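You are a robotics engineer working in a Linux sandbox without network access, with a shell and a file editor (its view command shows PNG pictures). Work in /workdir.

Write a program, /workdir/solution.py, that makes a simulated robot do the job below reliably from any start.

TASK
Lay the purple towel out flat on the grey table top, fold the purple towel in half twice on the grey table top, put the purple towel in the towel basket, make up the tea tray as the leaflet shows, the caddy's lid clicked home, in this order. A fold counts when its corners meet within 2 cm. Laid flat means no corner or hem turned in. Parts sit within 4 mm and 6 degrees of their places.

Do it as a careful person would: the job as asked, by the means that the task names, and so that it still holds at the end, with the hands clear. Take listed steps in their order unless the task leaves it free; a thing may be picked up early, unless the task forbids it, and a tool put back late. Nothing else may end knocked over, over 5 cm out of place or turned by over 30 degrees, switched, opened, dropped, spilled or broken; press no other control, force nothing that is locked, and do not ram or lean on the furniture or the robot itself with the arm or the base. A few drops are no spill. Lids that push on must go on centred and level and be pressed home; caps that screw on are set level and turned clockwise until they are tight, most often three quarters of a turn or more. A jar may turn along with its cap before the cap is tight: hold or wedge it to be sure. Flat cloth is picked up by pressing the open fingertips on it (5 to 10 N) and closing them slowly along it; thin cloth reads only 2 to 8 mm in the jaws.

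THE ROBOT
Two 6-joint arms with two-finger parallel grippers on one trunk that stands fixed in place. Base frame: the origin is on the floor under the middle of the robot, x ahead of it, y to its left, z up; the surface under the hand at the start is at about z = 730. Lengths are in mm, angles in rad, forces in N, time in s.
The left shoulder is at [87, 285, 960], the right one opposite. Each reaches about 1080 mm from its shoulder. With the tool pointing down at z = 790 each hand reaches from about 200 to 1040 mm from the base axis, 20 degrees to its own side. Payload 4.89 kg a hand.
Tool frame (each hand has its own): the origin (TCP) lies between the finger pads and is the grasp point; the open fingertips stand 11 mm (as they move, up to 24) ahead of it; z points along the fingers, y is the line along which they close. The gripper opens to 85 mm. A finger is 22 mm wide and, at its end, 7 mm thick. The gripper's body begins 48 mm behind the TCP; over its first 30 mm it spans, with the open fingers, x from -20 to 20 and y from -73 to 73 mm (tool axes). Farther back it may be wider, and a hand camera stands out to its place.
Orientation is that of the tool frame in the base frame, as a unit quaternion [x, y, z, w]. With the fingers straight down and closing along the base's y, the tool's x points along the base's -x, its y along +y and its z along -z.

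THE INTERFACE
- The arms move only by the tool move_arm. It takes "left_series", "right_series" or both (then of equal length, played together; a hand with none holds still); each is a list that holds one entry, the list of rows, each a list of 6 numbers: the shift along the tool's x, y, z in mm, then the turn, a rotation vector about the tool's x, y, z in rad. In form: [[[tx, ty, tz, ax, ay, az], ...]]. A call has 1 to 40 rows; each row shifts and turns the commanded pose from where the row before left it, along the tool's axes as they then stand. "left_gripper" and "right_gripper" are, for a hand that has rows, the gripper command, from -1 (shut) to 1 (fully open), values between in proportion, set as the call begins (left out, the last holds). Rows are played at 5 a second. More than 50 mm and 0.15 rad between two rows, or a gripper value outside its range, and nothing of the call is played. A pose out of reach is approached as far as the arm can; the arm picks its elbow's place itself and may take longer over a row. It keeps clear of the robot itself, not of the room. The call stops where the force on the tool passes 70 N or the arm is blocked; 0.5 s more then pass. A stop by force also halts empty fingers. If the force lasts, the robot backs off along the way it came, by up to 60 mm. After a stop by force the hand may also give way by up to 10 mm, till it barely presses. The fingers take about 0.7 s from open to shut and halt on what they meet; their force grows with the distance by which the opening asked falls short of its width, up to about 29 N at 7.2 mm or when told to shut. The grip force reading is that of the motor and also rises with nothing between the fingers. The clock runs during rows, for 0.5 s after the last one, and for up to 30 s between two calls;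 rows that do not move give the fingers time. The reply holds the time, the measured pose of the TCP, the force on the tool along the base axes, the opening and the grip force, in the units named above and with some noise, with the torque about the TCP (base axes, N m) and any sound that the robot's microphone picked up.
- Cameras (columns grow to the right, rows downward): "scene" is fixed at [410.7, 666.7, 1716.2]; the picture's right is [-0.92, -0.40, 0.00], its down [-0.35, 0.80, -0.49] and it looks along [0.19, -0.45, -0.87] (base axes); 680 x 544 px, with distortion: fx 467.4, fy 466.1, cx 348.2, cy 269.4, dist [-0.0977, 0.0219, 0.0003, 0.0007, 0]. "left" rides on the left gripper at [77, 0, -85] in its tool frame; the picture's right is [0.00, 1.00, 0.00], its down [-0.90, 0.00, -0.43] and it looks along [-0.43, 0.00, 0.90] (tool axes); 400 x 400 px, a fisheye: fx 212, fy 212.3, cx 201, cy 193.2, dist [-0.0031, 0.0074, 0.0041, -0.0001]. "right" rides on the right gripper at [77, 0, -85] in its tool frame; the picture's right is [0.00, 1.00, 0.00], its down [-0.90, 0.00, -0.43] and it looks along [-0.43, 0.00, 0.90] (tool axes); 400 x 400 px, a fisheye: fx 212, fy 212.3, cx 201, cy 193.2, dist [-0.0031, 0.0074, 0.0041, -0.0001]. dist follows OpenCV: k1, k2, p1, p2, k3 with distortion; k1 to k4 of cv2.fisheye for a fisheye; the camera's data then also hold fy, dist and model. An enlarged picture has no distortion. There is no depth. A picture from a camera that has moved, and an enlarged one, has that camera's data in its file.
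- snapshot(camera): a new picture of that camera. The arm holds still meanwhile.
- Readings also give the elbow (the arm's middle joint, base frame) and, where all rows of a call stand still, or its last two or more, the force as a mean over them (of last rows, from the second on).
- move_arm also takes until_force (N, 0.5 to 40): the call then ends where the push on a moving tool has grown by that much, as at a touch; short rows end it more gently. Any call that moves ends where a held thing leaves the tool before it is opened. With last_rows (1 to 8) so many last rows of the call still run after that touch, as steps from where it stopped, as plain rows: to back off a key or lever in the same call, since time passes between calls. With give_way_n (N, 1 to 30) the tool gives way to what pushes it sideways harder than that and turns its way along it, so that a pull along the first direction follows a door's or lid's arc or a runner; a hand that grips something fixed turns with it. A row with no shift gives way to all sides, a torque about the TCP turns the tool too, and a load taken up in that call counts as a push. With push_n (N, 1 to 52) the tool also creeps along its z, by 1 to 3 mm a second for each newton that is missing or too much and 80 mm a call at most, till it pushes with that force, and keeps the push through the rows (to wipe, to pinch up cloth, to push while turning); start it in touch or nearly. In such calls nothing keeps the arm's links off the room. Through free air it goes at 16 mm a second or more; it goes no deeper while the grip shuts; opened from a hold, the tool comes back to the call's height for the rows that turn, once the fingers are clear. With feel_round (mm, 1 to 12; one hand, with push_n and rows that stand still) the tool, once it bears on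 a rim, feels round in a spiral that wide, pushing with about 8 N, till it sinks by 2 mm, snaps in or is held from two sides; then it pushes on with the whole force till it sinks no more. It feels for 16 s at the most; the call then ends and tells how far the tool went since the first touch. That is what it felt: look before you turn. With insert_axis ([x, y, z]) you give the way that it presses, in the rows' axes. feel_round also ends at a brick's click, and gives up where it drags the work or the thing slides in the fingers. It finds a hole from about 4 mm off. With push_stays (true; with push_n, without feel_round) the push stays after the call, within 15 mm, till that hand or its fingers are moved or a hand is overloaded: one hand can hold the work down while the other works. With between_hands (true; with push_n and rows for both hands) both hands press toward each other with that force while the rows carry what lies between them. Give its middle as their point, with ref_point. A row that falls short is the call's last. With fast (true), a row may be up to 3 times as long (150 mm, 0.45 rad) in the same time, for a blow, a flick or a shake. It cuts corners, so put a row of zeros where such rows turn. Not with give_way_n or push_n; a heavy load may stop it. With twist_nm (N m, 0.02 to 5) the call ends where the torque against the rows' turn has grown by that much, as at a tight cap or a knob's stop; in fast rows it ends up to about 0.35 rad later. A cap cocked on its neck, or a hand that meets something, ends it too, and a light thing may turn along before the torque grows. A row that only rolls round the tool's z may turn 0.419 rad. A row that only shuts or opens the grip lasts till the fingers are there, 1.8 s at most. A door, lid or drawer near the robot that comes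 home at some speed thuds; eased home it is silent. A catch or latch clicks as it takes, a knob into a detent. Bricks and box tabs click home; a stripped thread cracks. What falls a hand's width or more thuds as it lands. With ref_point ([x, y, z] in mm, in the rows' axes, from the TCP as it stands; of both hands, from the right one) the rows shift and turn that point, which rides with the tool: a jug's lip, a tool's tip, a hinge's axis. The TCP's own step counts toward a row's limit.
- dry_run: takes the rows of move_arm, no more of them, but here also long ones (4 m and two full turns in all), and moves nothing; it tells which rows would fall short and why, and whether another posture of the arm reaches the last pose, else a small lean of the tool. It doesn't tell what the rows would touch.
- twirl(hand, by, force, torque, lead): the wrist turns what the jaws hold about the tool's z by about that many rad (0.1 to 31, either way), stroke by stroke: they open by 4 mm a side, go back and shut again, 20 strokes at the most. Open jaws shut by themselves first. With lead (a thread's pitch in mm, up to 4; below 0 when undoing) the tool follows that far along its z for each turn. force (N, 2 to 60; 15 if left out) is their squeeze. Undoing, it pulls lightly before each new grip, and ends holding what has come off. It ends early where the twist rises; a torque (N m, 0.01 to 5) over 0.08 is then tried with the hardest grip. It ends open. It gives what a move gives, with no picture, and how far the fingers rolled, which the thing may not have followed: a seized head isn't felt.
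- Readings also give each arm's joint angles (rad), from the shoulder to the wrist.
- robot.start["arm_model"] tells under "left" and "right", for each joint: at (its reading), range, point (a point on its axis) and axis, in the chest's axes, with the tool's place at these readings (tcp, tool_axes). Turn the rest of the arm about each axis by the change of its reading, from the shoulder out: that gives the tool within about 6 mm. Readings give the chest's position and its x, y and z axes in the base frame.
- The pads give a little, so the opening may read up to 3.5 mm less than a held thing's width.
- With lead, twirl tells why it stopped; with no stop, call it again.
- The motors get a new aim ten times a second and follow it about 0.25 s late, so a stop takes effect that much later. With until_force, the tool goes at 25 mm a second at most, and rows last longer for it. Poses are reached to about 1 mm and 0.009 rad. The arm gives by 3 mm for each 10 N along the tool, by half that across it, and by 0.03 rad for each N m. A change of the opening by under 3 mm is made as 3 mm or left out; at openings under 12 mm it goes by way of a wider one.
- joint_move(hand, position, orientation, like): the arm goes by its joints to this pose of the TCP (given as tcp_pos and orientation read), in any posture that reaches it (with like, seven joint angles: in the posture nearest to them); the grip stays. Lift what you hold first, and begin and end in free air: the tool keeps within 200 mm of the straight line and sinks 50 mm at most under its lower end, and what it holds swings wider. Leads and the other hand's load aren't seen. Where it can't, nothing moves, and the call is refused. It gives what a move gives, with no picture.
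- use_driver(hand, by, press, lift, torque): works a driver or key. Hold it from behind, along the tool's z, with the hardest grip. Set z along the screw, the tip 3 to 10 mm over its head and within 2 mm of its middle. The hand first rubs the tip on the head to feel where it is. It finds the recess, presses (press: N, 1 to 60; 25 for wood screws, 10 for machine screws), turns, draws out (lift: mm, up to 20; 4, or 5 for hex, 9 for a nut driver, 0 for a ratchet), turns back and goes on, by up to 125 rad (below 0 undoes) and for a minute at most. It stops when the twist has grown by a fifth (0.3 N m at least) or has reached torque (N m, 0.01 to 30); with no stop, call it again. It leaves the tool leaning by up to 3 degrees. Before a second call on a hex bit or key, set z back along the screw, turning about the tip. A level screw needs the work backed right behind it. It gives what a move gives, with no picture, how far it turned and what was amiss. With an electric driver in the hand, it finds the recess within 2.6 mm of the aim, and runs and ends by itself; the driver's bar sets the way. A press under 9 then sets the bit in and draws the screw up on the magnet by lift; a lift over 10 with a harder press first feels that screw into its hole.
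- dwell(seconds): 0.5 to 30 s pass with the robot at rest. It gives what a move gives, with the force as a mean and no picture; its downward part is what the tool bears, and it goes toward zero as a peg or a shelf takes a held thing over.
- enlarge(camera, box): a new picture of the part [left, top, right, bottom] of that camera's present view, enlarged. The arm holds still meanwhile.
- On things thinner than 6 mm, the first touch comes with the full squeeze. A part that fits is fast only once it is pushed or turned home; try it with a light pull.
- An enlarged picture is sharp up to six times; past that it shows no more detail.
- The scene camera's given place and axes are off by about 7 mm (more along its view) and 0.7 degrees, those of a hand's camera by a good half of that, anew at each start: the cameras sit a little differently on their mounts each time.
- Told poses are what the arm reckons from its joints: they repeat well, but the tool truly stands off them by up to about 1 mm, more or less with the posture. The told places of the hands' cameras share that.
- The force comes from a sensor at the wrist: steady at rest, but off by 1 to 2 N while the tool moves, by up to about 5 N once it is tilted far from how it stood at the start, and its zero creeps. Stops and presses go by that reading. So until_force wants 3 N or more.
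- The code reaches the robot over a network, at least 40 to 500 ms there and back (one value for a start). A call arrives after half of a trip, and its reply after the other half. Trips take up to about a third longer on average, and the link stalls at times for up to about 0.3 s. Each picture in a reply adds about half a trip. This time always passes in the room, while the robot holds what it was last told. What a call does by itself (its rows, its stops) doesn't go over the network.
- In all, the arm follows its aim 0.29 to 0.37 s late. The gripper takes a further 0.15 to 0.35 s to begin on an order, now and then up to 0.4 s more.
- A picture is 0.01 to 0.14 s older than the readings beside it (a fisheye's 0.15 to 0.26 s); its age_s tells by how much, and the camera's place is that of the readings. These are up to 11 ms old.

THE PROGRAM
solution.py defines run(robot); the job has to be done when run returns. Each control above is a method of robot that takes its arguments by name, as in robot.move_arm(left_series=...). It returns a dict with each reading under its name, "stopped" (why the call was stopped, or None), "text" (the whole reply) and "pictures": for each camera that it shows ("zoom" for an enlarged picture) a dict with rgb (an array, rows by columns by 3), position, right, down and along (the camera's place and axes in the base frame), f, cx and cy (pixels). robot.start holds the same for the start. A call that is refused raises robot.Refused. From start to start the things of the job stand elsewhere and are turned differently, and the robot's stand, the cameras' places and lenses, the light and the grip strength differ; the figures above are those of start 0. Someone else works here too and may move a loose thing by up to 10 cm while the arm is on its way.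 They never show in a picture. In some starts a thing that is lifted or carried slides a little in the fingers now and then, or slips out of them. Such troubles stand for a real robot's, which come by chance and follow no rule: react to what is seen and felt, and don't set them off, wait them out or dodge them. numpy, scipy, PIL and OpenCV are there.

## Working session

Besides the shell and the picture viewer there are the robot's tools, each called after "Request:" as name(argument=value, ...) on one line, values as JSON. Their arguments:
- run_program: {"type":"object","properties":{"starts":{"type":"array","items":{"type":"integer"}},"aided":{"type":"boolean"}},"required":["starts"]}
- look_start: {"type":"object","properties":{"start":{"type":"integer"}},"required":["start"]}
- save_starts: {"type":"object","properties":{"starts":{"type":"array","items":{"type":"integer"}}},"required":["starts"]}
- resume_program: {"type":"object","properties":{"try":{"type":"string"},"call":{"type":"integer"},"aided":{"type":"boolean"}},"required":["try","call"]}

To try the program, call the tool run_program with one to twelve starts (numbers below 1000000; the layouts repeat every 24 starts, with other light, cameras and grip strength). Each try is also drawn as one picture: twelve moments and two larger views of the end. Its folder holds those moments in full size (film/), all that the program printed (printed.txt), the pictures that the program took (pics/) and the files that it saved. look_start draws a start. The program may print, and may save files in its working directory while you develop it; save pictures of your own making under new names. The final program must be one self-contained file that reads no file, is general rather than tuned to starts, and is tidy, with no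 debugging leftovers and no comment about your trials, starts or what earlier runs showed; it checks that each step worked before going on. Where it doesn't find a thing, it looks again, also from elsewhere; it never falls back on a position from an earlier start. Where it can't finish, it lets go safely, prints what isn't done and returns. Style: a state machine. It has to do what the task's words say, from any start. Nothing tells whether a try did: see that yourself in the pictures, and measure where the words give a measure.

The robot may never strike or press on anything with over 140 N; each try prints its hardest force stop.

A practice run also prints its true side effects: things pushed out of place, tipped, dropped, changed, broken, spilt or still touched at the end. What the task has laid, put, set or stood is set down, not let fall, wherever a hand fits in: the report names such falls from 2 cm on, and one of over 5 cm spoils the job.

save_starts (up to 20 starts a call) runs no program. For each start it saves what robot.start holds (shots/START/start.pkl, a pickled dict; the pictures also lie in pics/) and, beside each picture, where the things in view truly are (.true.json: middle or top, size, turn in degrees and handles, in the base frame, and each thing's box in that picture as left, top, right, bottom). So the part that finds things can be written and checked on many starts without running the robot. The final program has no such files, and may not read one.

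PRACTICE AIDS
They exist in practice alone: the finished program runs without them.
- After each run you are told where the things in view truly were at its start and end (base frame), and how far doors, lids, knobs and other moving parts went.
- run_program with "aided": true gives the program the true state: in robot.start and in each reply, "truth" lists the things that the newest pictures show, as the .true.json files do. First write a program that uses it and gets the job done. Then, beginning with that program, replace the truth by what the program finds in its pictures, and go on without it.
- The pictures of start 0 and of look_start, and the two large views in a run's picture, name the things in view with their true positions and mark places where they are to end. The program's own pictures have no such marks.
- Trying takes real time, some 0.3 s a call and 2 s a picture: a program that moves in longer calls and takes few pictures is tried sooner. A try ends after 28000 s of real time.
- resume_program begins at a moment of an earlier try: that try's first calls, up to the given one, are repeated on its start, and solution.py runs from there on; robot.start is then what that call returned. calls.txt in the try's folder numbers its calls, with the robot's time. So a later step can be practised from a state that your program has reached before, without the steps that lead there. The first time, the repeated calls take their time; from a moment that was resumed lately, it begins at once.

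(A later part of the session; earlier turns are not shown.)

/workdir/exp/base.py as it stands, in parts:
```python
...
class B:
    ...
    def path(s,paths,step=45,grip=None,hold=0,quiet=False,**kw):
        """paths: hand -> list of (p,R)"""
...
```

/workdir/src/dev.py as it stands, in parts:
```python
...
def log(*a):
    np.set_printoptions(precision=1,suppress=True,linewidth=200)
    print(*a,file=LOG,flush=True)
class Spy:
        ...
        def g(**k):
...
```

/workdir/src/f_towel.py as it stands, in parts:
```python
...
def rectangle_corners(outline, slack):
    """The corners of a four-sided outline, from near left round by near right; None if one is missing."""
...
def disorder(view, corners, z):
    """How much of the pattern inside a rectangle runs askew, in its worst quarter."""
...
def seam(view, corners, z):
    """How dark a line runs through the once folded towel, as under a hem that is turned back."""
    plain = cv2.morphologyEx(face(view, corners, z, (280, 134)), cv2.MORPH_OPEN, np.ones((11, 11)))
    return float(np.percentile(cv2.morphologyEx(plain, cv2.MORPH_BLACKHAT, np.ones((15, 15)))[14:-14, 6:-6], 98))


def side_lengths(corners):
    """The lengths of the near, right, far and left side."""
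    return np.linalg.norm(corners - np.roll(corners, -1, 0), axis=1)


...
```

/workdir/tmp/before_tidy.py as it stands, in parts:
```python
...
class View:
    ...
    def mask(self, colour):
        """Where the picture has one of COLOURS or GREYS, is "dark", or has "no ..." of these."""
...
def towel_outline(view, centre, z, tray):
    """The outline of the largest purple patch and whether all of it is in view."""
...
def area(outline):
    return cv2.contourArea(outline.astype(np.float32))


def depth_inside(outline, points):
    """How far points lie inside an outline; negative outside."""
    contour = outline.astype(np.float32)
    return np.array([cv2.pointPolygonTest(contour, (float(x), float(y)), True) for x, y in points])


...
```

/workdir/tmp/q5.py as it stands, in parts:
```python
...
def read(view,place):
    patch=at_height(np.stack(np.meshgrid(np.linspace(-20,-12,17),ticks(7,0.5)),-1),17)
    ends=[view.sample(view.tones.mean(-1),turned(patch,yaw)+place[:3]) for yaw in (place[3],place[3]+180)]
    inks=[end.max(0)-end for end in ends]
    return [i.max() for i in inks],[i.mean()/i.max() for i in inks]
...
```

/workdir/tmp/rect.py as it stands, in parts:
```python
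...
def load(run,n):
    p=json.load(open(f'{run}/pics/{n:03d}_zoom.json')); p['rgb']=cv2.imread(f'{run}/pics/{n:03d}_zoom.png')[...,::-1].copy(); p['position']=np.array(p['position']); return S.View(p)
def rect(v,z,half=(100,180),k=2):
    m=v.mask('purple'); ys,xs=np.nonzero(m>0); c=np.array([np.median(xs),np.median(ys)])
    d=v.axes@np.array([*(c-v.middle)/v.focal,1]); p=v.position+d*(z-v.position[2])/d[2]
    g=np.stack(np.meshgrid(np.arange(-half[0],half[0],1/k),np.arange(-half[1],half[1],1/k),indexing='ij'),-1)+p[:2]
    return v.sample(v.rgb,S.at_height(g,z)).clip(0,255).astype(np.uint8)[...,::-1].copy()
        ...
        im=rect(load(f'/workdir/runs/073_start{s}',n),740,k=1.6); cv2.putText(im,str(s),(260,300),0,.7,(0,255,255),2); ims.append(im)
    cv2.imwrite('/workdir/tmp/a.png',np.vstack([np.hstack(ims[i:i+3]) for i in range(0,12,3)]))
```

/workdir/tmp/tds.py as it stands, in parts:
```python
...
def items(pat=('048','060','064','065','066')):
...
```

```bash
cd /workdir && cat > tmp/opt.py <<'EOF'
import numpy as np,io,contextlib,itertools
with contextlib.redirect_stdout(io.StringIO()): from bk import R
np.set_printoptions(precision=1,suppress=True,linewidth=160)
T=np.array([[1,-1],[1,1]])/2**.5
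B=(R-R[:,3:4])@T      # c0,c1,c2,c3 in table axes
print('basket mean',B.mean(0).ravel(),'sd',B.std(0).ravel())
print(B[:,:3].reshape(12,6))
sp=lambda K: np.linalg.norm(K[:,:,None]-K[:,None],axis=-1).max((1,2))
V={25:np.zeros((4,2)),-5:np.array([[2,0],[3.3,0],[4.3,-.5],[0,0]]),-25:np.array([[1.3,.7],[5.4,-.6],[7.8,-1.2],[0,0]])}
S=np.array([[-4.7,7.4],[-3.5,9.6],[-7.7,10.8],[0,0]])
K=(B-S)/[.75,.8]; print('table est mean',K.mean(0).ravel(),sp(K))
rng=np.random.default_rng(0)
X=B[:,:3].reshape(12,6); C=np.cov(X.T)+np.eye(6)*.5
G=rng.multivariate_normal(X.mean(0),C,100000).reshape(-1,3,2); G=np.concatenate([G,np.zeros((len(G),1,2))],1)
Gk=(G-S)/[.78,.83]; Gk=Gk.mean(0)+(Gk-Gk.mean(0))*.93
res=[]
for v,d in V.items():
    print(v,sp(B+d),(sp(G+d)>20).mean(),(sp(Gk)>20).mean())
    for l,x,r,y,s in itertools.product((0,),(-3,0,3),(-2,0,2),(-3,-1.5,0),(-2,0)):
        dK=np.array([[l,s],[x+r,y],[x,y-s],[0,0]])
        b=sp(G[:20000]+d+dK*[.75,.8]); t=sp(Gk[:20000]+dK)
        res.append((((b>20)|(t>20)).mean(),(b>20).mean(),(t>20).mean(),v,x,r,y,s,sp(B+d+dK*[.75,.8]).max().round(1)))
for r in sorted(res)[:12]: print(r)
for r in sorted(res,key=lambda r:r[1]+.5*r[2])[:8]: print(r)
EOF
cd tmp && python3 opt.py; cat > why2.py <<'EOF'
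import sys; sys.path.insert(0,'/workdir/tmp')
from rect import *
L={2412:195,2413:199,2414:221,2415:258,2416:211,2417:201,24170:220,24171:620,2418:194,2419:226,2420:196,2421:234,2422:243,2423:193}
ims=[]
for s,n in L.items():
    v=load(f'/workdir/runs/085_start{str(s)[:4]}',n)
    m=v.mask('purple'); ys,xs=np.nonzero(m>0); c=np.array([np.median(xs),np.median(ys)])
    d=v.axes@np.array([*(c-v.middle)/v.focal,1]); p=v.position+d*(740-v.position[2])/d[2]
    o,_=S.towel_outline(v,p[:2],740,np.array([0,0,0,0.])); k=S.rectangle_corners(o,22)
    print(s,n,S.side_lengths(k).round(),S.depth_inside(o,k).min().round(1),round(S.area(o)/S.area(k),3),round(S.disorder(v,k,10),3),round(S.seam(v,k,10),3))
    im=rect(v,740,k=1.3); cv2.putText(im,f'{s}:{n}',(160,250),0,.7,(0,255,255),2); ims.append(im)
ims.append(ims[0]*0); cv2.imwrite('/workdir/tmp/a.png',np.vstack([np.hstack(ims[i:i+3]) for i in range(0,15,3)]))
EOF
python3 why2.py
```

```text
basket mean [-4.8 11.  -4.6 13.3 -2.3  7.2  0.   0. ] sd [8.1 2.2 6.5 3.1 4.9 6.1 0.  0. ]
[[  4.3  11.8   3.9  14.7  -4.7   4.4]
 [-15.2   7.7 -12.7  12.5  -6.6   3.8]
 [  2.5  13.4  -1.5  12.9   1.6  12.3]
 [-11.5  10.4 -10.7  13.5   8.4  12.4]
 [-10.6   8.3  -7.7  10.5  -9.6  -5.7]
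 [  8.8   9.6   4.9   7.8  -8.5  -0.1]
 [ -0.2  12.4  -2.9  14.    0.3  14.3]
 [ -0.1  12.1   0.3  15.2  -4.2   5.2]
 [  0.3  14.   -3.8  12.1  -3.8  10.1]
 [-10.5  11.1  -7.2  19.5   1.2  16.2]
 [-17.8   7.6 -17.7   9.6  -3.8   5.1]
 [ -7.4  14.    0.1  17.1   2.1   8.8]]
table est mean [-0.1  4.5 -1.5  4.6  7.2 -4.5  0.   0. ] [15.7 18.5 12.5 31.2 22.3 25.2 11.5 14.1 10.6 19.7 25.1 19.8]
25 [15.2 17.8 13.6 20.  16.3 19.8 14.3 15.2 14.  20.8 20.1 17.1] 0.20069 0.33534
-5 [16.4 15.6 14.1 22.3 16.7 18.2 14.5 15.6 14.2 19.9 17.5 17.4] 0.19764 0.33534
-25 [16.9 16.3 14.6 26.4 17.5 15.9 15.4 15.7 14.8 19.  20.9 17.4] 0.27324 0.33534
(np.float64(0.2628), np.float64(0.1526), np.float64(0.23935), -5, -3, 2, -1.5, -2, np.float64(20.3))
(np.float64(0.2643), np.float64(0.1756), np.float64(0.23935), 25, -3, 2, -1.5, -2, np.float64(21.0))
(np.float64(0.27), np.float64(0.17775), np.float64(0.23035), -5, -3, 2, 0, -2, np.float64(20.5))
(np.float64(0.27005), np.float64(0.156), np.float64(0.25745), 25, -3, 2, -3, -2, np.float64(21.5))
(np.float64(0.2711), np.float64(0.1385), np.float64(0.25745), -5, -3, 2, -3, -2, np.float64(20.1))
(np.float64(0.27145), np.float64(0.1964), np.float64(0.23935), -25, -3, 2, -1.5, -2, np.float64(24.3))
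(np.float64(0.2769), np.float64(0.21285), np.float64(0.23035), -25, -3, 2, 0, -2, np.float64(24.4))
(np.float64(0.2782), np.float64(0.21045), np.float64(0.23035), 25, -3, 2, 0, -2, np.float64(21.1))
(np.float64(0.2788), np.float64(0.1874), np.float64(0.25745), -25, -3, 2, -3, -2, np.float64(24.2))
(np.float64(0.28525), np.float64(0.16135), np.float64(0.2712), 25, 0, 2, -1.5, -2, np.float64(20.3))
(np.float64(0.2871), np.float64(0.18755), np.float64(0.26055), 25, 0, 2, 0, -2, np.float64(20.6))
(np.float64(0.28815), np.float64(0.1553), np.float64(0.26805), -5, -3, 0, -1.5, -2, np.float64(20.3))
(np.float64(0.2711), np.float64(0.1385), np.float64(0.25745), -5, -3, 2, -3, -2, np.float64(20.1))
(np.float64(0.2628), np.float64(0.1526), np.float64(0.23935), -5, -3, 2, -1.5, -2, np.float64(20.3))
(np.float64(0.2973), np.float64(0.1411), np.float64(0.28565), -5, -3, 0, -3, -2, np.float64(20.1))
(np.float64(0.27005), np.float64(0.156), np.float64(0.25745), 25, -3, 2, -3, -2, np.float64(21.5))
(np.float64(0.28815), np.float64(0.1553), np.float64(0.26805), -5, -3, 0, -1.5, -2, np.float64(20.3))
(np.float64(0.29445), np.float64(0.1455), np.float64(0.2878), 25, 0, 2, -3, -2, np.float64(20.1))
(np.float64(0.27), np.float64(0.17775), np.float64(0.23035), -5, -3, 2, 0, -2, np.float64(20.5))
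(np.float64(0.2643), np.float64(0.1756), np.float64(0.23935), 25, -3, 2, -1.5, -2, np.float64(21.0))
2412 195 [325. 156. 325. 162.] -10.1 1.009 0.188 0.023
2413 199 [321. 158. 322. 155.] -8.2 1.003 0.215 0.035
2414 221 [324. 157. 322. 155.] -9.3 0.992 0.207 0.033
2415 258 [326. 164. 328. 163.] -5.5 0.993 0.192 0.029
2416 211 [318. 157. 318. 159.] -6.4 0.998 0.195 0.028
2417 201 [325. 159. 325. 168.] -10.2 1.006 0.201 0.024
24170 220 [320. 156. 324. 160.] -8.2 1.004 0.196 0.023
24171 620 [324. 159. 323. 162.] -8.1 1.0 0.201 0.024
2418 194 [337. 162. 337. 165.] -9.0 0.992 0.192 0.04
2419 226 [326. 159. 327. 161.] -8.1 0.993 0.193 0.025
2420 196 [326. 158. 323. 156.] -4.9 0.999 0.186 0.026
2421 234 [325. 160. 321. 160.] -9.3 0.984 0.192 0.028
2422 243 [315. 155. 314. 153.] -9.4 0.996 0.212 0.027
2423 193 [322. 156. 317. 156.] -8.2 0.992 0.187 0.029
```

View /workdir/tmp/a.png

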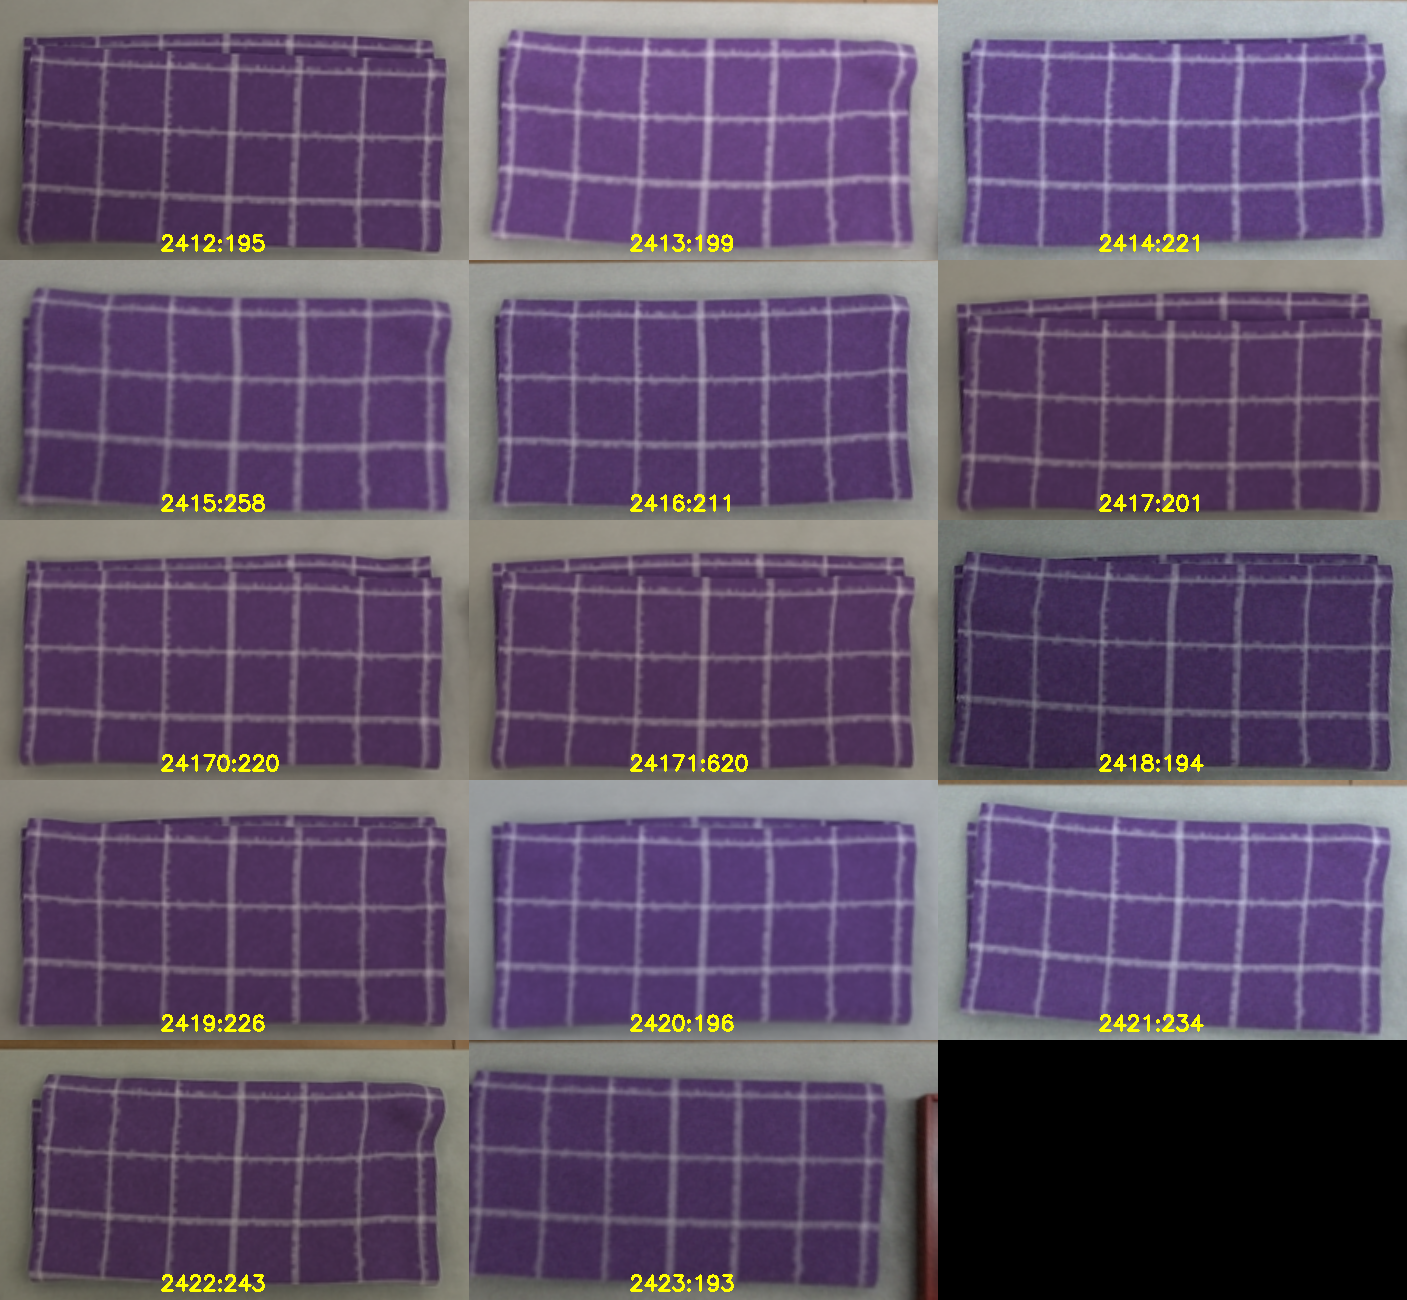

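```bash
cd /workdir && grep -n "f1l\|f1r" bak/src_073/f_towel.py; grep -n "f1l" runs/072_*/solution.py | head -1; r=$(ls -d runs/072_* | head -1); awk '/=== fold_first/{p=1} p{print} /=== fold_second/{exit}' $r/log.txt | cut -c1-230; grep -B3 "=== fold_first" $r/log.txt | cut -c1-250; grep -i "calib\|mount" $r/log.txt | head; sed -n '/def calibrate/,/^    def [a-z_]*(self.*:$/p' src/c_survey.py
```

```text
420:        for side, far, near, short in (("left", 3, 0, TUNE("f1l", 45)), ("right", 2, 1, TUNE("f1r", 44))):
runs/072_start253/solution.py:2017:        for side, far, near, short in (("left", 3, 0, TUNE("f1l", 45)), ("right", 2, 1, TUNE("f1r", 39))):
=== fold_first call 160 real 616
   #161 387.2 l [813.5, 176.8, 824.6, -89.9, -0.3, -5.0] F[-0.2, -0.4, -0.1] w40.5 g0.1 j-82   
   #161 387.2 r [813.0, -92.3, 824.2, 90.2, -0.2, 5.0] F[0.9, -1.0, -0.5] w40.5 g0.1 j-76   
   #162 388.6 l [813.4, 177.1, 758.3, -89.9, -0.3, -5.0] F[-0.1, -0.4, 0.0] w40.5 g0.1 j-82   
   #162 388.6 r [813.0, -91.8, 757.7, 90.2, -0.2, 5.0] F[0.5, -0.5, -0.2] w40.5 g0.2 j-76   
   #163 390.3 l [813.3, 177.3, 753.6, -89.9, -0.2, -4.5] F[-0.2, 1.1, 8.3] w41.1 g0.8 j-82 {'push_n': 8}  
   #163 390.3 r [812.5, -91.7, 753.9, 90.1, -0.2, 4.7] F[0.8, -1.7, 8.1] w41.7 g1.6 j-76 {'push_n': 8}  
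   #164 391.9 l [809.1, 177.2, 755.2, -89.8, -0.0, -6.2] F[4.5, 0.0, 8.6] w27.2 g2.0 j-82 {'push_n': 8}  
   #164 391.9 r [808.6, -92.2, 755.4, 90.2, -0.2, 6.5] F[5.7, -2.4, 7.6] w27.5 g2.4 j-76 {'push_n': 8}  
   #165 393.5 l [805.2, 177.2, 755.7, -89.7, -0.2, -9.6] F[4.0, -0.6, 6.7] w15.6 g1.8 j-82 {'push_n': 8}  
   #165 393.5 r [803.9, -91.8, 755.8, 90.1, 0.3, 10.0] F[4.3, -1.1, 7.2] w16.3 g3.7 j-77 {'push_n': 8}  
   #166 395.6 l [804.6, 177.2, 754.9, -89.7, -0.2, -20.4] F[2.3, -1.0, 7.9] w3.6 g19.9 j-83 {'push_n': 8}  
   #166 395.6 r [804.1, -91.4, 755.5, 89.9, 0.2, 20.5] F[4.2, 0.1, 7.1] w5.6 g13.0 j-78 {'push_n': 8}  
   #167 snapshot {'camera': 'scene'}
PEEK ["pinched", [[801.0, 196.0, 746.0], [803.0, -110.0, 745.0], [516.0, -120.0, 733.0], [515.0, 196.0, 739.0]], {"left": [796.2, 177.2, 732.4], "right": [795.7, -91.3, 733.0]}, [3.6, 5.6]]
   #168 399.4 l [538.6, 184.4, 767.7, -90.2, 0.0, 34.6] F[-0.4, 0.0, -1.2] w2.7 g20.3 j-77   
   #168 399.4 r [532.5, -87.8, 767.5, 90.3, -0.2, -34.8] F[0.2, 1.0, 2.7] w5.6 g13.1 j-67   
   #169 snapshot {'camera': 'scene'}
PEEK ["landed", [[545.0, 203.0, 759.0], [540.0, -105.0, 761.0], [516.0, -120.0, 733.0], [515.0, 196.0, 740.0]], {"left": [552.2, 184.3, 748.0], "right": [546.2, -87.8, 747.8]}, [2.7, 5.6]]
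   #170 401.6 l [538.8, 184.4, 767.4, -90.2, 0.0, 34.6] F[-0.2, 0.3, -1.4] w23.6 g0.1 j-77   
   #170 401.6 r [532.9, -87.6, 767.1, 90.3, -0.2, -34.6] F[0.4, 1.4, 2.1] w23.6 g0.0 j-67   
   #171 403.2 l [514.8, 185.3, 844.8, -90.3, -0.0, 34.6] F[0.2, 0.1, -1.8] w23.6 g0.0 j-76   
   #171 403.2 r [509.9, -87.5, 846.7, 90.3, -0.2, -34.6] F[0.7, 1.6, 0.7] w23.6 g0.0 j-65   
   #172 407.6 r [369.9, -379.1, 1019.9, 0.1, -0.1, -0.1] F[0.8, -0.1, -0.4] w23.6 g0.0 j-18   
   #173 412.4 l [656.3, 42.7, 1065.5, -0.3, -5.2, -0.0] F[-0.3, -0.7, -0.5] w85.2 g0.0 j20   
   #174 enlarge {'camera': 'left', 'box': [95, 13, 305, 223]}
  * tidy? 1 [[515.0, 205.0], [505.0, -118.0], [663.0, -119.0], [671.0, 202.0]] [323.  157.7 321.1 156.2] [ -7.2 -10.   -2.5  -2. ] 0.99 0.21
TOWEL folds 1 ok spread 325 [[525, 205, 741], [506, -108, 736], [517, -120, 733], [514, 196, 733]] 0.51 746.0
=== fold_second call 174 real 678
   #160 enlarge {'camera': 'left', 'box': [95, 12, 305, 222]}
  * tidy? 0 [[509.0, 200.0], [509.0, -118.0], [826.0, -112.0], [826.0, 198.0]] [318.  316.6 309.  316.5] [-2.1 -1.5 -1.1 -1.5] 1.0 0.18
TOWEL folds 0 ok spread 443 [[821, 197, 743], [826, -111, 739], [509, -118, 733], [513, 198, 739]] 1.0 743.0
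=== fold_first call 160 real 616
    def calibrate(self, side, sightings):
        """Learn how a camera sits on its hand by seeing one part from several sides."""
        arm = self.rig.arms[side]
        stations = [(0, 0, 0, 875), (90, 40, -60, 875), (150, 20, 50, 875), (-90, 0, 0, 875), (-60, 30, 0, 1040)]

        def poses(place):
            found = []
            for yaw, x, y, z in stations:
                choices = (np.array([*(place[:2] + turned((x + dx, y + dy), yaw)), z, yaw, 0, 0])
                           for dx, dy in ((0, 0), (0, 70), (0, -70), (70, 0), (70, 70), (70, -70)))
                found += [pose for pose in choices if arm.reaches(pose)][:1]
            return found

        ranked = sorted((sighting for sighting in sightings if sighting[0] > 0.45),
                        key=lambda sighting: -len(poses(sighting[2])))
        for _, kind, place in ranked[:3]:
            seen = []
            for pose in poses(place):
                self.rig.make_way(side, pose)
                self.rig.travel({side: pose}, wait=3)
                middle = place[:3] + UP * SHAPES[kind].outline[0, :, 2].mean()
                view = View(self.rig.picture(side, middle, 60).picture)
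                fitted, score, depth = view.fit(SHAPES[kind], place, 20, depth_span=12)
                if score > 0.25:
                    point = at_height(fitted, middle[2])
                    seen.append((view, point + unit(point - view.position) * depth))
            if len(seen) >= 3:
                mount, misfit = self._solve_mount(seen, middle[2])
                if misfit < 3:
                    self.rig.mounts[side] = mount
                    self.calibrated.add(side)
                    return
        raise Trouble(f"the {side} camera could not be calibrated")

    @staticmethod
    def _solve_mount(seen, z):
        def misfits(unknowns):
            mount, point = unknowns[:6], at_height(unknowns[6:], z)
            parts = [mount[:3] / 4.0, mount[3:] / 0.45]
            for view, sighted in seen:
                measured = (sighted - view.position) @ view.axes
                expected = ((point - view.position) @ view.axes - mount[:3]) @ rotation(np.radians(mount[3:]))
                far = np.linalg.norm(expected)
                parts += [(unit(measured) * far - expected) / 0.4, [(np.linalg.norm(measured) / far - 1) / 0.012]]
            return np.concatenate(parts)

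        result = least_squares(misfits, [0] * 6 + list(seen[0][1][:2]), loss="soft_l1")
        return result.x[:6], np.abs(result.fun[6:]).max()

    def survey(self):
```

```bash
cd /workdir && cat > tmp/reg.py <<'EOF'
import re,glob,numpy as np,ast
np.set_printoptions(precision=1,suppress=True,linewidth=200)
for run in ('069','070','071','072'):
  rows=[]
  for f in sorted(glob.glob(f'/workdir/runs/{run}_*/log.txt')):
    L=open(f).read().split('\n'); vis=true=None; w=[]
    for i,l in enumerate(L):
        m=re.match(r'\s+\* tidy\? 0 (\[\[.*?\]\])',l)
        if m: vis=np.array(ast.literal_eval(m[1]))
        m=re.match(r'TOWEL folds 0 ok spread \d+ (\[\[.*?\]\])',l)
        if m: true=np.array(ast.literal_eval(m[1]))[:,:2]; w=[]
        m=re.search(r'#\d+ [\d.]+ ([lr]) \[(.*?)\].* w([\d.]+) g([\d.]+)',l)
        if m and true is not None: w.append((m[1],np.array(m[2].split(','),float),float(m[3]),float(m[4])))
        m=re.match(r'TOWEL folds 1 \w+ spread \d+ (\[\[.*?\]\])',l)
        if m and true is not None and vis is not None:
            k=np.array(ast.literal_eval(m[1]))[:,:2]
            o=[np.linalg.norm(true-v,axis=1).argmin() for v in vis]; d=vis-true[o]
            eL,eR=k[o[3]]-k[o[0]],k[o[2]]-k[o[1]]
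            held=[x for x in w if x[2]<12]; hl=[x for x in held if x[0]=='l'][-1]; hr=[x for x in held if x[0]=='r'][-1]
            print(f[14:27],'eL',eL,'eR',eR,'dx',d[:,0],'sumL %.0f sumR %.0f'%(d[0,0]+d[3,0],d[1,0]+d[2,0]),'near moved',k[o[0],0]-true[o[0],0],k[o[1],0]-true[o[1],0],'w',hl[2:],hr[2:],'x',round(true[o[0],0]),'y',round(true[:,1].mean()))
            rows.append((eL[0],eR[0],d[0,0]+d[3,0],d[1,0]+d[2,0],hl[2],hr[2],hl[3],hr[3])); true=None
  r=np.array(rows); print(run,'mean',r.mean(0),'sd',r.std(0)); print(np.array2string(np.corrcoef(r.T)[:2],precision=2))
EOF
python3 tmp/reg.py
```

```text
069_start217/ eL [ 2 13] eR [-13  14] dx [-3. -3.  0.  3.] sumL 0 sumR -3 near moved 2 5 w (2.9, 36.2) (3.2, 36.0) x 524 y 24
069_start218/ eL [ 6 11] eR [-10  13] dx [-2. -2.  2.  5.] sumL 3 sumR 0 near moved 3 10 w (2.9, 22.5) (4.0, 22.4) x 466 y -110
069_start218/ eL [-12  -2] eR [74  0] dx [-3. -8.  1.  0.] sumL -3 sumR -7 near moved 24 -15 w (3.5, 22.0) (3.5, 21.7) x 467 y -107
069_start219/ eL [2 9] eR [-15  15] dx [-4. -3. -1.  2.] sumL -2 sumR -4 near moved 2 5 w (2.9, 28.0) (3.1, 28.0) x 566 y 47
069_start219/ eL [3 7] eR [-2 11] dx [-2. -2. -1. -2.] sumL -4 sumR -3 near moved 1 3 w (4.4, 28.0) (6.0, 5.3) x 565 y 46
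069_start220/ eL [-1  5] eR [-5 15] dx [-2. -1.  1.  0.] sumL -2 sumR 0 near moved 2 7 w (4.4, 17.8) (3.2, 29.5) x 568 y -6
069_start221/ eL [-1  4] eR [-6  7] dx [-4. -2. -2.  4.] sumL 0 sumR -4 near moved 5 2 w (2.8, 41.6) (4.0, 8.0) x 519 y 177
069_start222/ eL [8 9] eR [ 0 11] dx [-4. -4.  1.  1.] sumL -3 sumR -3 near moved 3 7 w (4.0, 6.3) (3.3, 35.2) x 464 y 0
069_start223/ eL [ 4 11] eR [-5 13] dx [-4. -2.  1.  4.] sumL 0 sumR -1 near moved 1 18 w (4.0, 6.6) (3.6, 38.4) x 567 y -35
069_start223/ eL [13  8] eR [ 9 12] dx [-3. -4.  1.  1.] sumL -2 sumR -3 near moved -3 13 w (4.0, 5.7) (3.6, 9.7) x 560 y -42
069_start224/ eL [ 3 12] eR [-10  15] dx [-1. -3.  2.  5.] sumL 4 sumR -1 near moved 3 10 w (2.7, 37.0) (3.6, 37.4) x 567 y -53
069_start225/ eL [0 5] eR [-3 11] dx [-3. -1.  1.  4.] sumL 1 sumR 0 near moved 5 -16 w (4.4, 5.8) (2.8, 42.2) x 523 y 77
069_start226/ eL [4 8] eR [-7 12] dx [-1. -3. -1.  0.] sumL -1 sumR -4 near moved 4 4 w (4.3, 25.6) (4.3, 25.9) x 556 y 27
069_start226/ eL [ 6 11] eR [-8 14] dx [-1.  0.  0.  0.] sumL -1 sumR 0 near moved 1 4 w (2.9, 25.2) (4.3, 25.8) x 561 y 27
069_start227/ eL [1 8] eR [-7 12] dx [-2. -3. -3. -1.] sumL -3 sumR -6 near moved 2 0 w (4.4, 34.4) (4.4, 35.1) x 512 y 58
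069_start228/ eL [-10   6] eR [-16  11] dx [-4. -3.  1.  4.] sumL 0 sumR -2 near moved -1 12 w (4.3, 4.9) (3.6, 29.7) x 514 y -65
069 mean [ 1.8 -1.5 -0.8 -2.6  3.7  3.8 21.7 26.9] sd [ 5.9 20.4  2.1  2.1  0.7  0.7 12.2 10.8]
[[ 1.   -0.42  0.06  0.33 -0.09  0.14 -0.07 -0.1 ]
 [-0.42  1.   -0.36 -0.53  0.06 -0.06 -0.11 -0.22]]
070_start229/ eL [15  7] eR [16  7] dx [-4. -1.  2.  3.] sumL -1 sumR 1 near moved 4 1 w (3.8, 5.0) (4.8, 2.9) x 514 y 46
070_start230/ eL [16 10] eR [ 6 13] dx [-5. -3.  2.  4.] sumL -1 sumR -1 near moved 2 5 w (2.9, 42.0) (2.9, 41.4) x 524 y 38
070_start231/ eL [ 2 13] eR [82 40] dx [-5. -2.  1.  4.] sumL -1 sumR -1 near moved 5 0 w (2.9, 31.1) (3.6, 30.8) x 468 y -49
070_start232/ eL [13  3] eR [3 6] dx [-3. -1.  1.  4.] sumL 1 sumR 0 near moved 8 0 w (2.7, 35.8) (3.3, 35.6) x 569 y 56
070_start233/ eL [22  0] eR [81  7] dx [0. 0. 2. 4.] sumL 4 sumR 2 near moved 18 -7 w (4.2, 32.8) (3.4, 32.1) x 512 y 128
070_start234/ eL [54  5] eR [69  9] dx [-3. -2.  1.  2.] sumL -1 sumR -1 near moved 2 3 w (3.2, 44.0) (2.8, 43.6) x 468 y -4
070_start234/ eL [3 6] eR [-1  9] dx [-1. -1.  1.  1.] sumL 0 sumR 0 near moved 3 4 w (4.0, 43.7) (4.0, 43.9) x 468 y 2
070_start235/ eL [2 6] eR [-9 11] dx [-4. -3.  1. -3.] sumL -7 sumR -2 near moved 3 5 w (4.8, 20.8) (5.2, 21.1) x 559 y 46
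070_start236/ eL [6 0] eR [2 6] dx [-3. -3.  1.  4.] sumL 1 sumR -2 near moved 4 2 w (4.1, 6.5) (2.9, 42.7) x 518 y 20
070_start237/ eL [-9  6] eR [90 36] dx [-4. -3. -1.  2.] sumL -2 sumR -4 near moved 5 -10 w (6.8, 9.0) (3.6, 33.6) x 515 y 70
070_start238/ eL [12 12] eR [90 42] dx [-2. -1.  2.  3.] sumL 1 sumR 1 near moved 3 -8 w (4.3, 3.1) (4.1, 21.5) x 565 y 76
070_start238/ eL [12  4] eR [12 12] dx [ 0. -1.  5.  2.] sumL 2 sumR 4 near moved 2 -1 w (3.2, 20.4) (2.7, 21.7) x 560 y 69
070_start239/ eL [4 8] eR [-3 10] dx [-4.  0.  0.  2.] sumL -2 sumR 0 near moved 4 -15 w (4.5, 2.2) (3.5, 21.3) x 571 y 116
070_start240/ eL [-7  2] eR [85 34] dx [-4. -3.  0.  4.] sumL 0 sumR -3 near moved 0 3 w (3.6, 19.8) (6.1, 9.0) x 470 y 188
070_start240/ eL [4 6] eR [-10   8] dx [-3. -5. -2.  1.] sumL -2 sumR -7 near moved 2 4 w (2.9, 23.3) (5.0, 22.5) x 470 y 193
070 mean [ 9.9 34.2 -0.5 -0.9  3.9  3.9 22.6 28.2] sd [14.3 40.5  2.4  2.5  1.   1.  14.6 12.1]
[[ 1.    0.08  0.24  0.35 -0.4  -0.48  0.44  0.32]
 [ 0.08  1.    0.32  0.05  0.27  0.04 -0.04 -0.06]]
071_start241/ eL [4 8] eR [-12  10] dx [-3.  0.  2.  4.] sumL 1 sumR 2 near moved 2 4 w (2.4, 36.1) (3.6, 36.1) x 516 y 22
071_start242/ eL [-1  8] eR [-11  11] dx [-2.  0.  1.  5.] sumL 3 sumR 1 near moved 2 5 w (3.2, 37.9) (2.8, 38.1) x 482 y -109
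071_start243/ eL [-16   9] eR [-35  14] dx [-3. -4. -1.  4.] sumL 1 sumR -5 near moved 17 7 w (4.0, 24.9) (6.5, 9.5) x 562 y 54
071_start244/ eL [-8  2] eR [-12   9] dx [-5. -2. -1.  3.] sumL -2 sumR -3 near moved 3 4 w (3.6, 23.0) (3.2, 22.7) x 563 y -10
071_start245/ eL [-4  3] eR [-7  4] dx [-7. -3. -1.  3.] sumL -4 sumR -4 near moved 1 3 w (4.6, 2.3) (3.0, 22.9) x 519 y 172
071_start246/ eL [-19   9] eR [-44  16] dx [-3. -2.  1.  3.] sumL 0 sumR -1 near moved 20 6 w (3.5, 31.1) (3.5, 30.7) x 473 y 6
071_start246/ eL [-9  2] eR [-19  13] dx [-3. -2. -1.  3.] sumL 0 sumR -3 near moved 0 4 w (3.2, 30.9) (4.0, 30.9) x 473 y 6
071_start247/ eL [ 2 10] eR [-17  11] dx [-4. -2.  3.  3.] sumL -1 sumR 1 near moved 3 7 w (4.0, 5.1) (3.6, 28.7) x 563 y -37
071_start248/ eL [5 7] eR [-14  12] dx [-2. -3.  1.  3.] sumL 1 sumR -2 near moved 3 3 w (2.9, 41.2) (3.2, 42.7) x 561 y -53
071_start249/ eL [23  4] eR [53  5] dx [-3. -2.  0.  4.] sumL 1 sumR -2 near moved 10 -8 w (4.9, 8.0) (3.5, 44.0) x 513 y 116
071_start250/ eL [-11   3] eR [-25  12] dx [ 0. -2.  0.  6.] sumL 6 sumR -2 near moved 5 6 w (3.1, 27.6) (4.1, 27.6) x 565 y 23
071_start251/ eL [-4  5] eR [-11   8] dx [-3.  0.  3.  2.] sumL -1 sumR 3 near moved 5 1 w (2.4, 43.3) (3.1, 42.8) x 526 y 54
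071_start252/ eL [3 7] eR [-25  14] dx [-5. -5. -2.  4.] sumL -1 sumR -7 near moved 2 7 w (3.3, 20.0) (5.5, 14.8) x 514 y -69
071 mean [ -2.7 -13.8   0.3  -1.7   3.5   3.8  25.5  30.1] sd [10.4 21.8  2.3  2.8  0.7  1.  13.  10.3]
[[ 1.    0.86 -0.04  0.13  0.23 -0.26 -0.27  0.52]
 [ 0.86  1.   -0.05  0.13  0.45 -0.36 -0.36  0.53]]
072_start253/ eL [11  9] eR [-11  12] dx [-4.  0.  0.  5.] sumL 1 sumR 0 near moved 1 8 w (2.7, 20.3) (5.6, 13.1) x 513 y 42
072_start254/ eL [11  5] eR [-4  9] dx [ 0. -1.  1.  5.] sumL 5 sumR 0 near moved 1 6 w (2.4, 40.6) (3.7, 40.6) x 517 y 33
072_start255/ eL [14  5] eR [5 7] dx [-4. -4.  3.  5.] sumL 1 sumR -1 near moved 3 4 w (2.9, 20.4) (2.9, 20.8) x 469 y -42
072_start256/ eL [-8  1] eR [-8  7] dx [-2.  1.  3.  4.] sumL 2 sumR 4 near moved 10 2 w (4.8, 5.9) (3.8, 32.7) x 571 y 55
072_start257/ eL [6 9] eR [-16  14] dx [-3. -2.  3.  5.] sumL 2 sumR 1 near moved 1 8 w (3.0, 39.3) (3.3, 39.0) x 519 y 124
072_start258/ eL [3 7] eR [-12  14] dx [-2. -3.  0.  2.] sumL 0 sumR -3 near moved 2 8 w (2.9, 36.4) (3.6, 35.7) x 461 y -6
072_start259/ eL [4 8] eR [-5  7] dx [-3. -1.  2.  4.] sumL 1 sumR 1 near moved 3 -2 w (2.7, 36.3) (3.7, 7.6) x 571 y 46
072_start260/ eL [7 3] eR [-10  10] dx [-2. -1.  2.  5.] sumL 3 sumR 1 near moved 4 7 w (2.3, 42.9) (4.9, 8.8) x 515 y 22
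072_start261/ eL [11 11] eR [-11  16] dx [-2. -1.  2.  4.] sumL 2 sumR 1 near moved 3 8 w (2.7, 26.9) (3.3, 26.9) x 510 y 52
072_start262/ eL [11  5] eR [-13  10] dx [-2. -2.  0.  5.] sumL 3 sumR -2 near moved 1 2 w (2.9, 31.7) (4.4, 5.0) x 563 y 71
072_start263/ eL [-3  7] eR [-10   9] dx [-2.  1.  2.  5.] sumL 3 sumR 3 near moved 3 1 w (4.4, 20.7) (3.9, 20.4) x 567 y 119
072_start264/ eL [8 3] eR [-7  6] dx [-1. -2.  1.  4.] sumL 3 sumR -1 near moved 4 6 w (2.9, 19.9) (3.6, 19.4) x 460 y 186
072 mean [ 6.2 -8.5  2.2  0.3  3.   3.9 28.4 22.5] sd [ 6.2  5.2  1.3  1.9  0.7  0.7 10.7 12. ]
[[ 1.    0.25  0.09 -0.65 -0.84  0.04  0.39 -0.21]
 [ 0.25  1.   -0.   -0.05 -0.07 -0.37 -0.24 -0.06]]
```

```bash
cd /workdir && cat > tmp/reg2.py <<'EOF'
import re,glob,numpy as np,ast
np.set_printoptions(precision=2,suppress=True,linewidth=200)
rows=[]
for run in ('070','071','072'):
  for f in sorted(glob.glob(f'/workdir/runs/{run}_*/log.txt')):
    L=open(f).read().split('\n'); true=None; w=[]
    tn=ast.literal_eval(next(l for l in L if l.startswith('TUNES'))[6:])
    for i,l in enumerate(L):
        m=re.match(r'TOWEL folds 0 ok spread \d+ (\[\[.*?\]\])',l)
        if m: true=np.array(ast.literal_eval(m[1]))[:,:2]; w=[]
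        m=re.search(r'#\d+ [\d.]+ ([lr]) \[(.*?)\].* w([\d.]+) g([\d.]+)',l)
        if m and true is not None: w.append((m[1],np.array(m[2].split(','),float),float(m[3]),float(m[4])))
        m=re.match(r'TOWEL folds 1 \w+ spread \d+ (\[\[.*?\]\])',l)
        if m and true is not None:
            k=np.array(ast.literal_eval(m[1]))[:,:2]; c=true-true.mean(0)
            o=[(c@s).argmax() for s in ((-1,1),(-1,-1),(1,-1),(1,1))]
            for h,far,near in (('l',3,0),('r',2,1)):
                held=[x for x in w if x[2]<12 and x[0]==h]; land=held[-1]; pin=[x for x in held if x[1][0]>land[1][0]+100][-1]
                e=k[o[far],0]-k[o[near],0]
                if abs(e)<32 and abs(k[o[near],0]-true[o[near],0])<12:
                    rows.append((run+h+str(round(land[1][5])//5*5 if 0 else tn.get('t1',''))  ,e,e-(land[1][0]-true[o[near],0]),land[2],land[3],pin[2],pin[3],true[o[far],0]-pin[1][0],tn.get('f1'+h)))
            true=None
for r in sorted(rows): print(r[0],np.array(r[1:-1],float),r[-1])
G=sorted({r[0] for r in rows}); A=np.array([[r[0]==g for g in G] for r in rows],float); D=np.array([r[1:-1] for r in rows],float)
weak=lambda g:(g<12)*1.
for name,X in dict(none=np.zeros((len(D),0)),land=D[:,2:3],land_weak=np.c_[D[:,2],weak(D[:,3])],land_g=np.c_[D[:,2],np.log(D[:,3])],pin=D[:,4:5],pin_weak=np.c_[D[:,4],weak(D[:,5])],both=np.c_[D[:,2],D[:,4],weak(D[:,3])],pos=np.c_[D[:,2],weak(D[:,3]),D[:,6]]).items():
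    M=np.c_[A,X-(3.5 if 0 else 0)]; b=np.linalg.lstsq(M,D[:,0],rcond=None)[0]; res=D[:,0]-M@b
    print(name,'sd %.1f'%np.sqrt((res**2).sum()/(len(D)-M.shape[1])),b[len(G):],dict(zip(G,b.round(1).tolist())))
EOF
python3 tmp/reg2.py; cd tmp; python3 rect.py
```

```text
070l [ -9.  -44.5   6.8   9.    7.2   9.6  18.8] 41
070l [ -7.  -42.2   3.6  19.8   3.6  19.9  18. ] 41
070l [  2.  -33.9   4.8  20.8   5.2  20.6  23.6] 41
070l [  2.  -33.    2.9  31.1   2.9  30.9  16.2] 41
070l [  3.  -34.2   4.   43.7   4.   43.3  19.9] 41
070l [  4.  -32.9   2.9  23.3   2.9  22.7  19.2] 41
070l [  4.  -31.4   4.5   2.2   4.5   2.8  17.3] 41
070l [  6.  -31.2   4.1   6.5   4.1   6.8  15.6] 41
070l [ 12.  -27.5   3.2  20.4   3.2  20.5  19.2] 41
070l [ 12.  -25.8   4.3   3.1   4.1   3.4  18. ] 41
070l [ 13.  -25.3   2.7  35.8   3.6  36.   18.6] 41
070l [ 15.  -20.4   3.8   5.    4.5   6.   15.9] 41
070l [ 16.  -19.8   2.9  42.    4.9   6.2  17.7] 41
070r [-10.  -67.6   5.   22.5   5.   22.4  22.8] 63
070r [ -9.  -69.1   5.2  21.1   6.1  12.1  24.3] 63
070r [ -1.  -62.2   4.   43.9   4.   44.   19.7] 63
070r [  2.  -57.3   2.9  42.7   2.9  43.   20.5] 63
070r [  3.  -59.    3.3  35.6   3.6  35.5  26. ] 63
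070r [  6.  -52.8   2.9  41.4   2.9  41.8  20.2] 63
070r [ 12.  -48.7   2.7  21.7   3.2  22.1  19.8] 63
070r [ 16.  -44.1   4.8   2.9   5.1   3.9  18.4] 63
071l [ -9.  -43.6   3.2  30.9   3.5  30.6  17.5] 39
071l [  3.  -29.9   3.3  20.    3.7  19.5  18.5] 39
071l [ 23.  -11.9   4.9   8.    4.9   9.2  15.5] 39
071l35 [-11.  -34.7   3.1  27.6   5.1   6.2  16.1] 39
071l35 [ -8.  -26.6   3.6  23.    4.   22.5  19.6] 39
071l35 [ -4.  -24.2   2.4  43.3   2.8  43.7  16.6] 39
071l35 [ -4.  -19.9   4.6   2.3   4.6   2.5  16.5] 39
071l35 [ -1.  -22.9   3.2  37.9   3.6  38.4  16.7] 39
071l35 [  2.  -17.8   4.    5.1   4.    5.4  20.3] 39
071l35 [  4.  -17.5   2.4  36.1   3.1  36.1  15.8] 39
071l35 [  5.  -17.2   2.9  41.2   3.2  42.7  19.7] 39
071r [-25.  -45.9   5.5  14.8   5.5  15.2  21.5] 27
071r [-19.  -42.3   4.   30.9   4.   30.4  21.3] 27
071r35 [-25.  -36.4   4.1  27.6   4.1  27.8  22.6] 29
071r35 [-17.  -28.    3.6  28.7   4.8   8.6  18.4] 29
071r35 [-14.  -24.5   3.2  42.7   3.6  43.   20.1] 29
071r35 [-12.  -24.9   3.6  36.1   3.6  35.6  19.8] 29
071r35 [-12.  -23.2   3.2  22.7   4.   22.6  23.6] 29
071r35 [-11.  -26.8   2.8  38.1   3.2  38.2  20.2] 29
071r35 [-11.  -24.1   3.1  42.8   3.5  43.7  20.2] 29
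071r35 [ -7.  -18.3   3.   22.9   4.2  23.1  28.2] 29
072l [ -8.  -36.6   4.8   5.9   5.1   7.1  16.2] None
072l [ -3.  -30.3   4.4  20.7   4.8  20.4  17.1] None
072l [  3.  -23.2   2.9  36.4   3.1  36.1  18.1] None
072l [  4.  -22.2   2.7  36.3   2.7  36.8  16.8] None
072l [  6.  -22.1   3.   39.3   3.3  39.   17.1] None
072l [  7.  -20.7   2.3  42.9   3.2  43.2  16.5] None
072l [  8.  -20.4   2.9  19.9   4.1  19.1  15.2] None
072l [ 11.  -19.1   2.4  40.6   3.1  40.3  15.9] None
072l [ 11.  -17.1   2.9  31.7   4.8   4.2  16.8] None
072l [ 11.  -16.4   2.7  26.9   3.6  26.9  17.1] None
072l [ 11.  -14.6   2.7  20.3   3.6  19.9  16.4] None
072l [ 14.  -11.9   2.9  20.4   4.1  21.1  15.5] None
072r [-16.  -38.8   3.3  39.    3.7  38.6  20.4] None
072r [-13.  -34.3   4.4   5.    5.1   6.7  25.8] None
072r [-12.  -33.7   3.6  35.7   3.9  35.6  20.6] None
072r [-11.  -34.5   3.3  26.9   3.9  26.5  18.5] None
072r [-11.  -34.5   5.6  13.1   5.6  13.   21.9] None
072r [-10.  -35.2   3.9  20.4   3.9  21.5  26.1] None
072r [-10.  -32.8   4.9   8.8   4.9   9.1  17.7] None
072r [ -8.  -32.1   3.8  32.7   3.8  32.8  24. ] None
072r [ -7.  -28.6   3.6  19.4   4.3  12.8  19.1] None
072r [ -5.  -28.2   3.7   7.6   4.1   8.5  22.6] None
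072r [ -4.  -26.6   3.7  40.6   3.7  40.6  20.1] None
072r [  5.  -14.9   2.9  20.8   3.5  20.9  17.7] None
none sd 7.3 [] {'070l': 5.6, '070r': 2.4, '071l': 5.7, '071l35': -2.1, '071r': -22.0, '071r35': -13.6, '072l': 6.3, '072r': -8.5}
land sd 6.7 [-3.45] {'070l': 19.0, '070r': 15.7, '071l': 18.8, '071l35': 9.2, '071r': -5.6, '071r35': -2.1, '072l': 16.8, '072r': 4.9}
land_weak sd 6.1 [-5.73  8.71] {'070l': 24.5, '070r': 23.3, '071l': 24.5, '071l35': 14.5, '071r': 5.2, '071r35': 5.4, '072l': 23.0, '072r': 11.6}
land_g sd 6.1 [-5.94 -4.49] {'070l': 40.5, '070r': 39.4, '071l': 41.0, '071l35': 30.6, '071r': 20.0, '071r35': 21.7, '072l': 38.9, '072r': 27.8}
pin sd 7.0 [-2.43] {'070l': 15.9, '070r': 12.4, '071l': 15.5, '071l35': 7.1, '071r': -10.4, '071r35': -4.2, '072l': 15.5, '072r': 1.7}
pin_weak sd 6.7 [-4.31  6.57] {'070l': 20.7, '070r': 19.2, '071l': 20.9, '071l35': 11.8, '071r': -1.5, '071r35': 2.2, '072l': 21.5, '072r': 8.0}
both sd 6.1 [-7.46  1.93  8.93] {'070l': 23.0, '070r': 22.1, '071l': 23.3, '071l35': 12.7, '071r': 4.3, '071r35': 3.7, '072l': 20.9, '072r': 10.2}
pos sd 6.1 [-5.57  8.37 -0.19] {'070l': 27.6, '070r': 26.9, '071l': 27.3, '071l35': 17.4, '071r': 8.6, '071r35': 9.1, '072l': 25.7, '072r': 15.2}
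```

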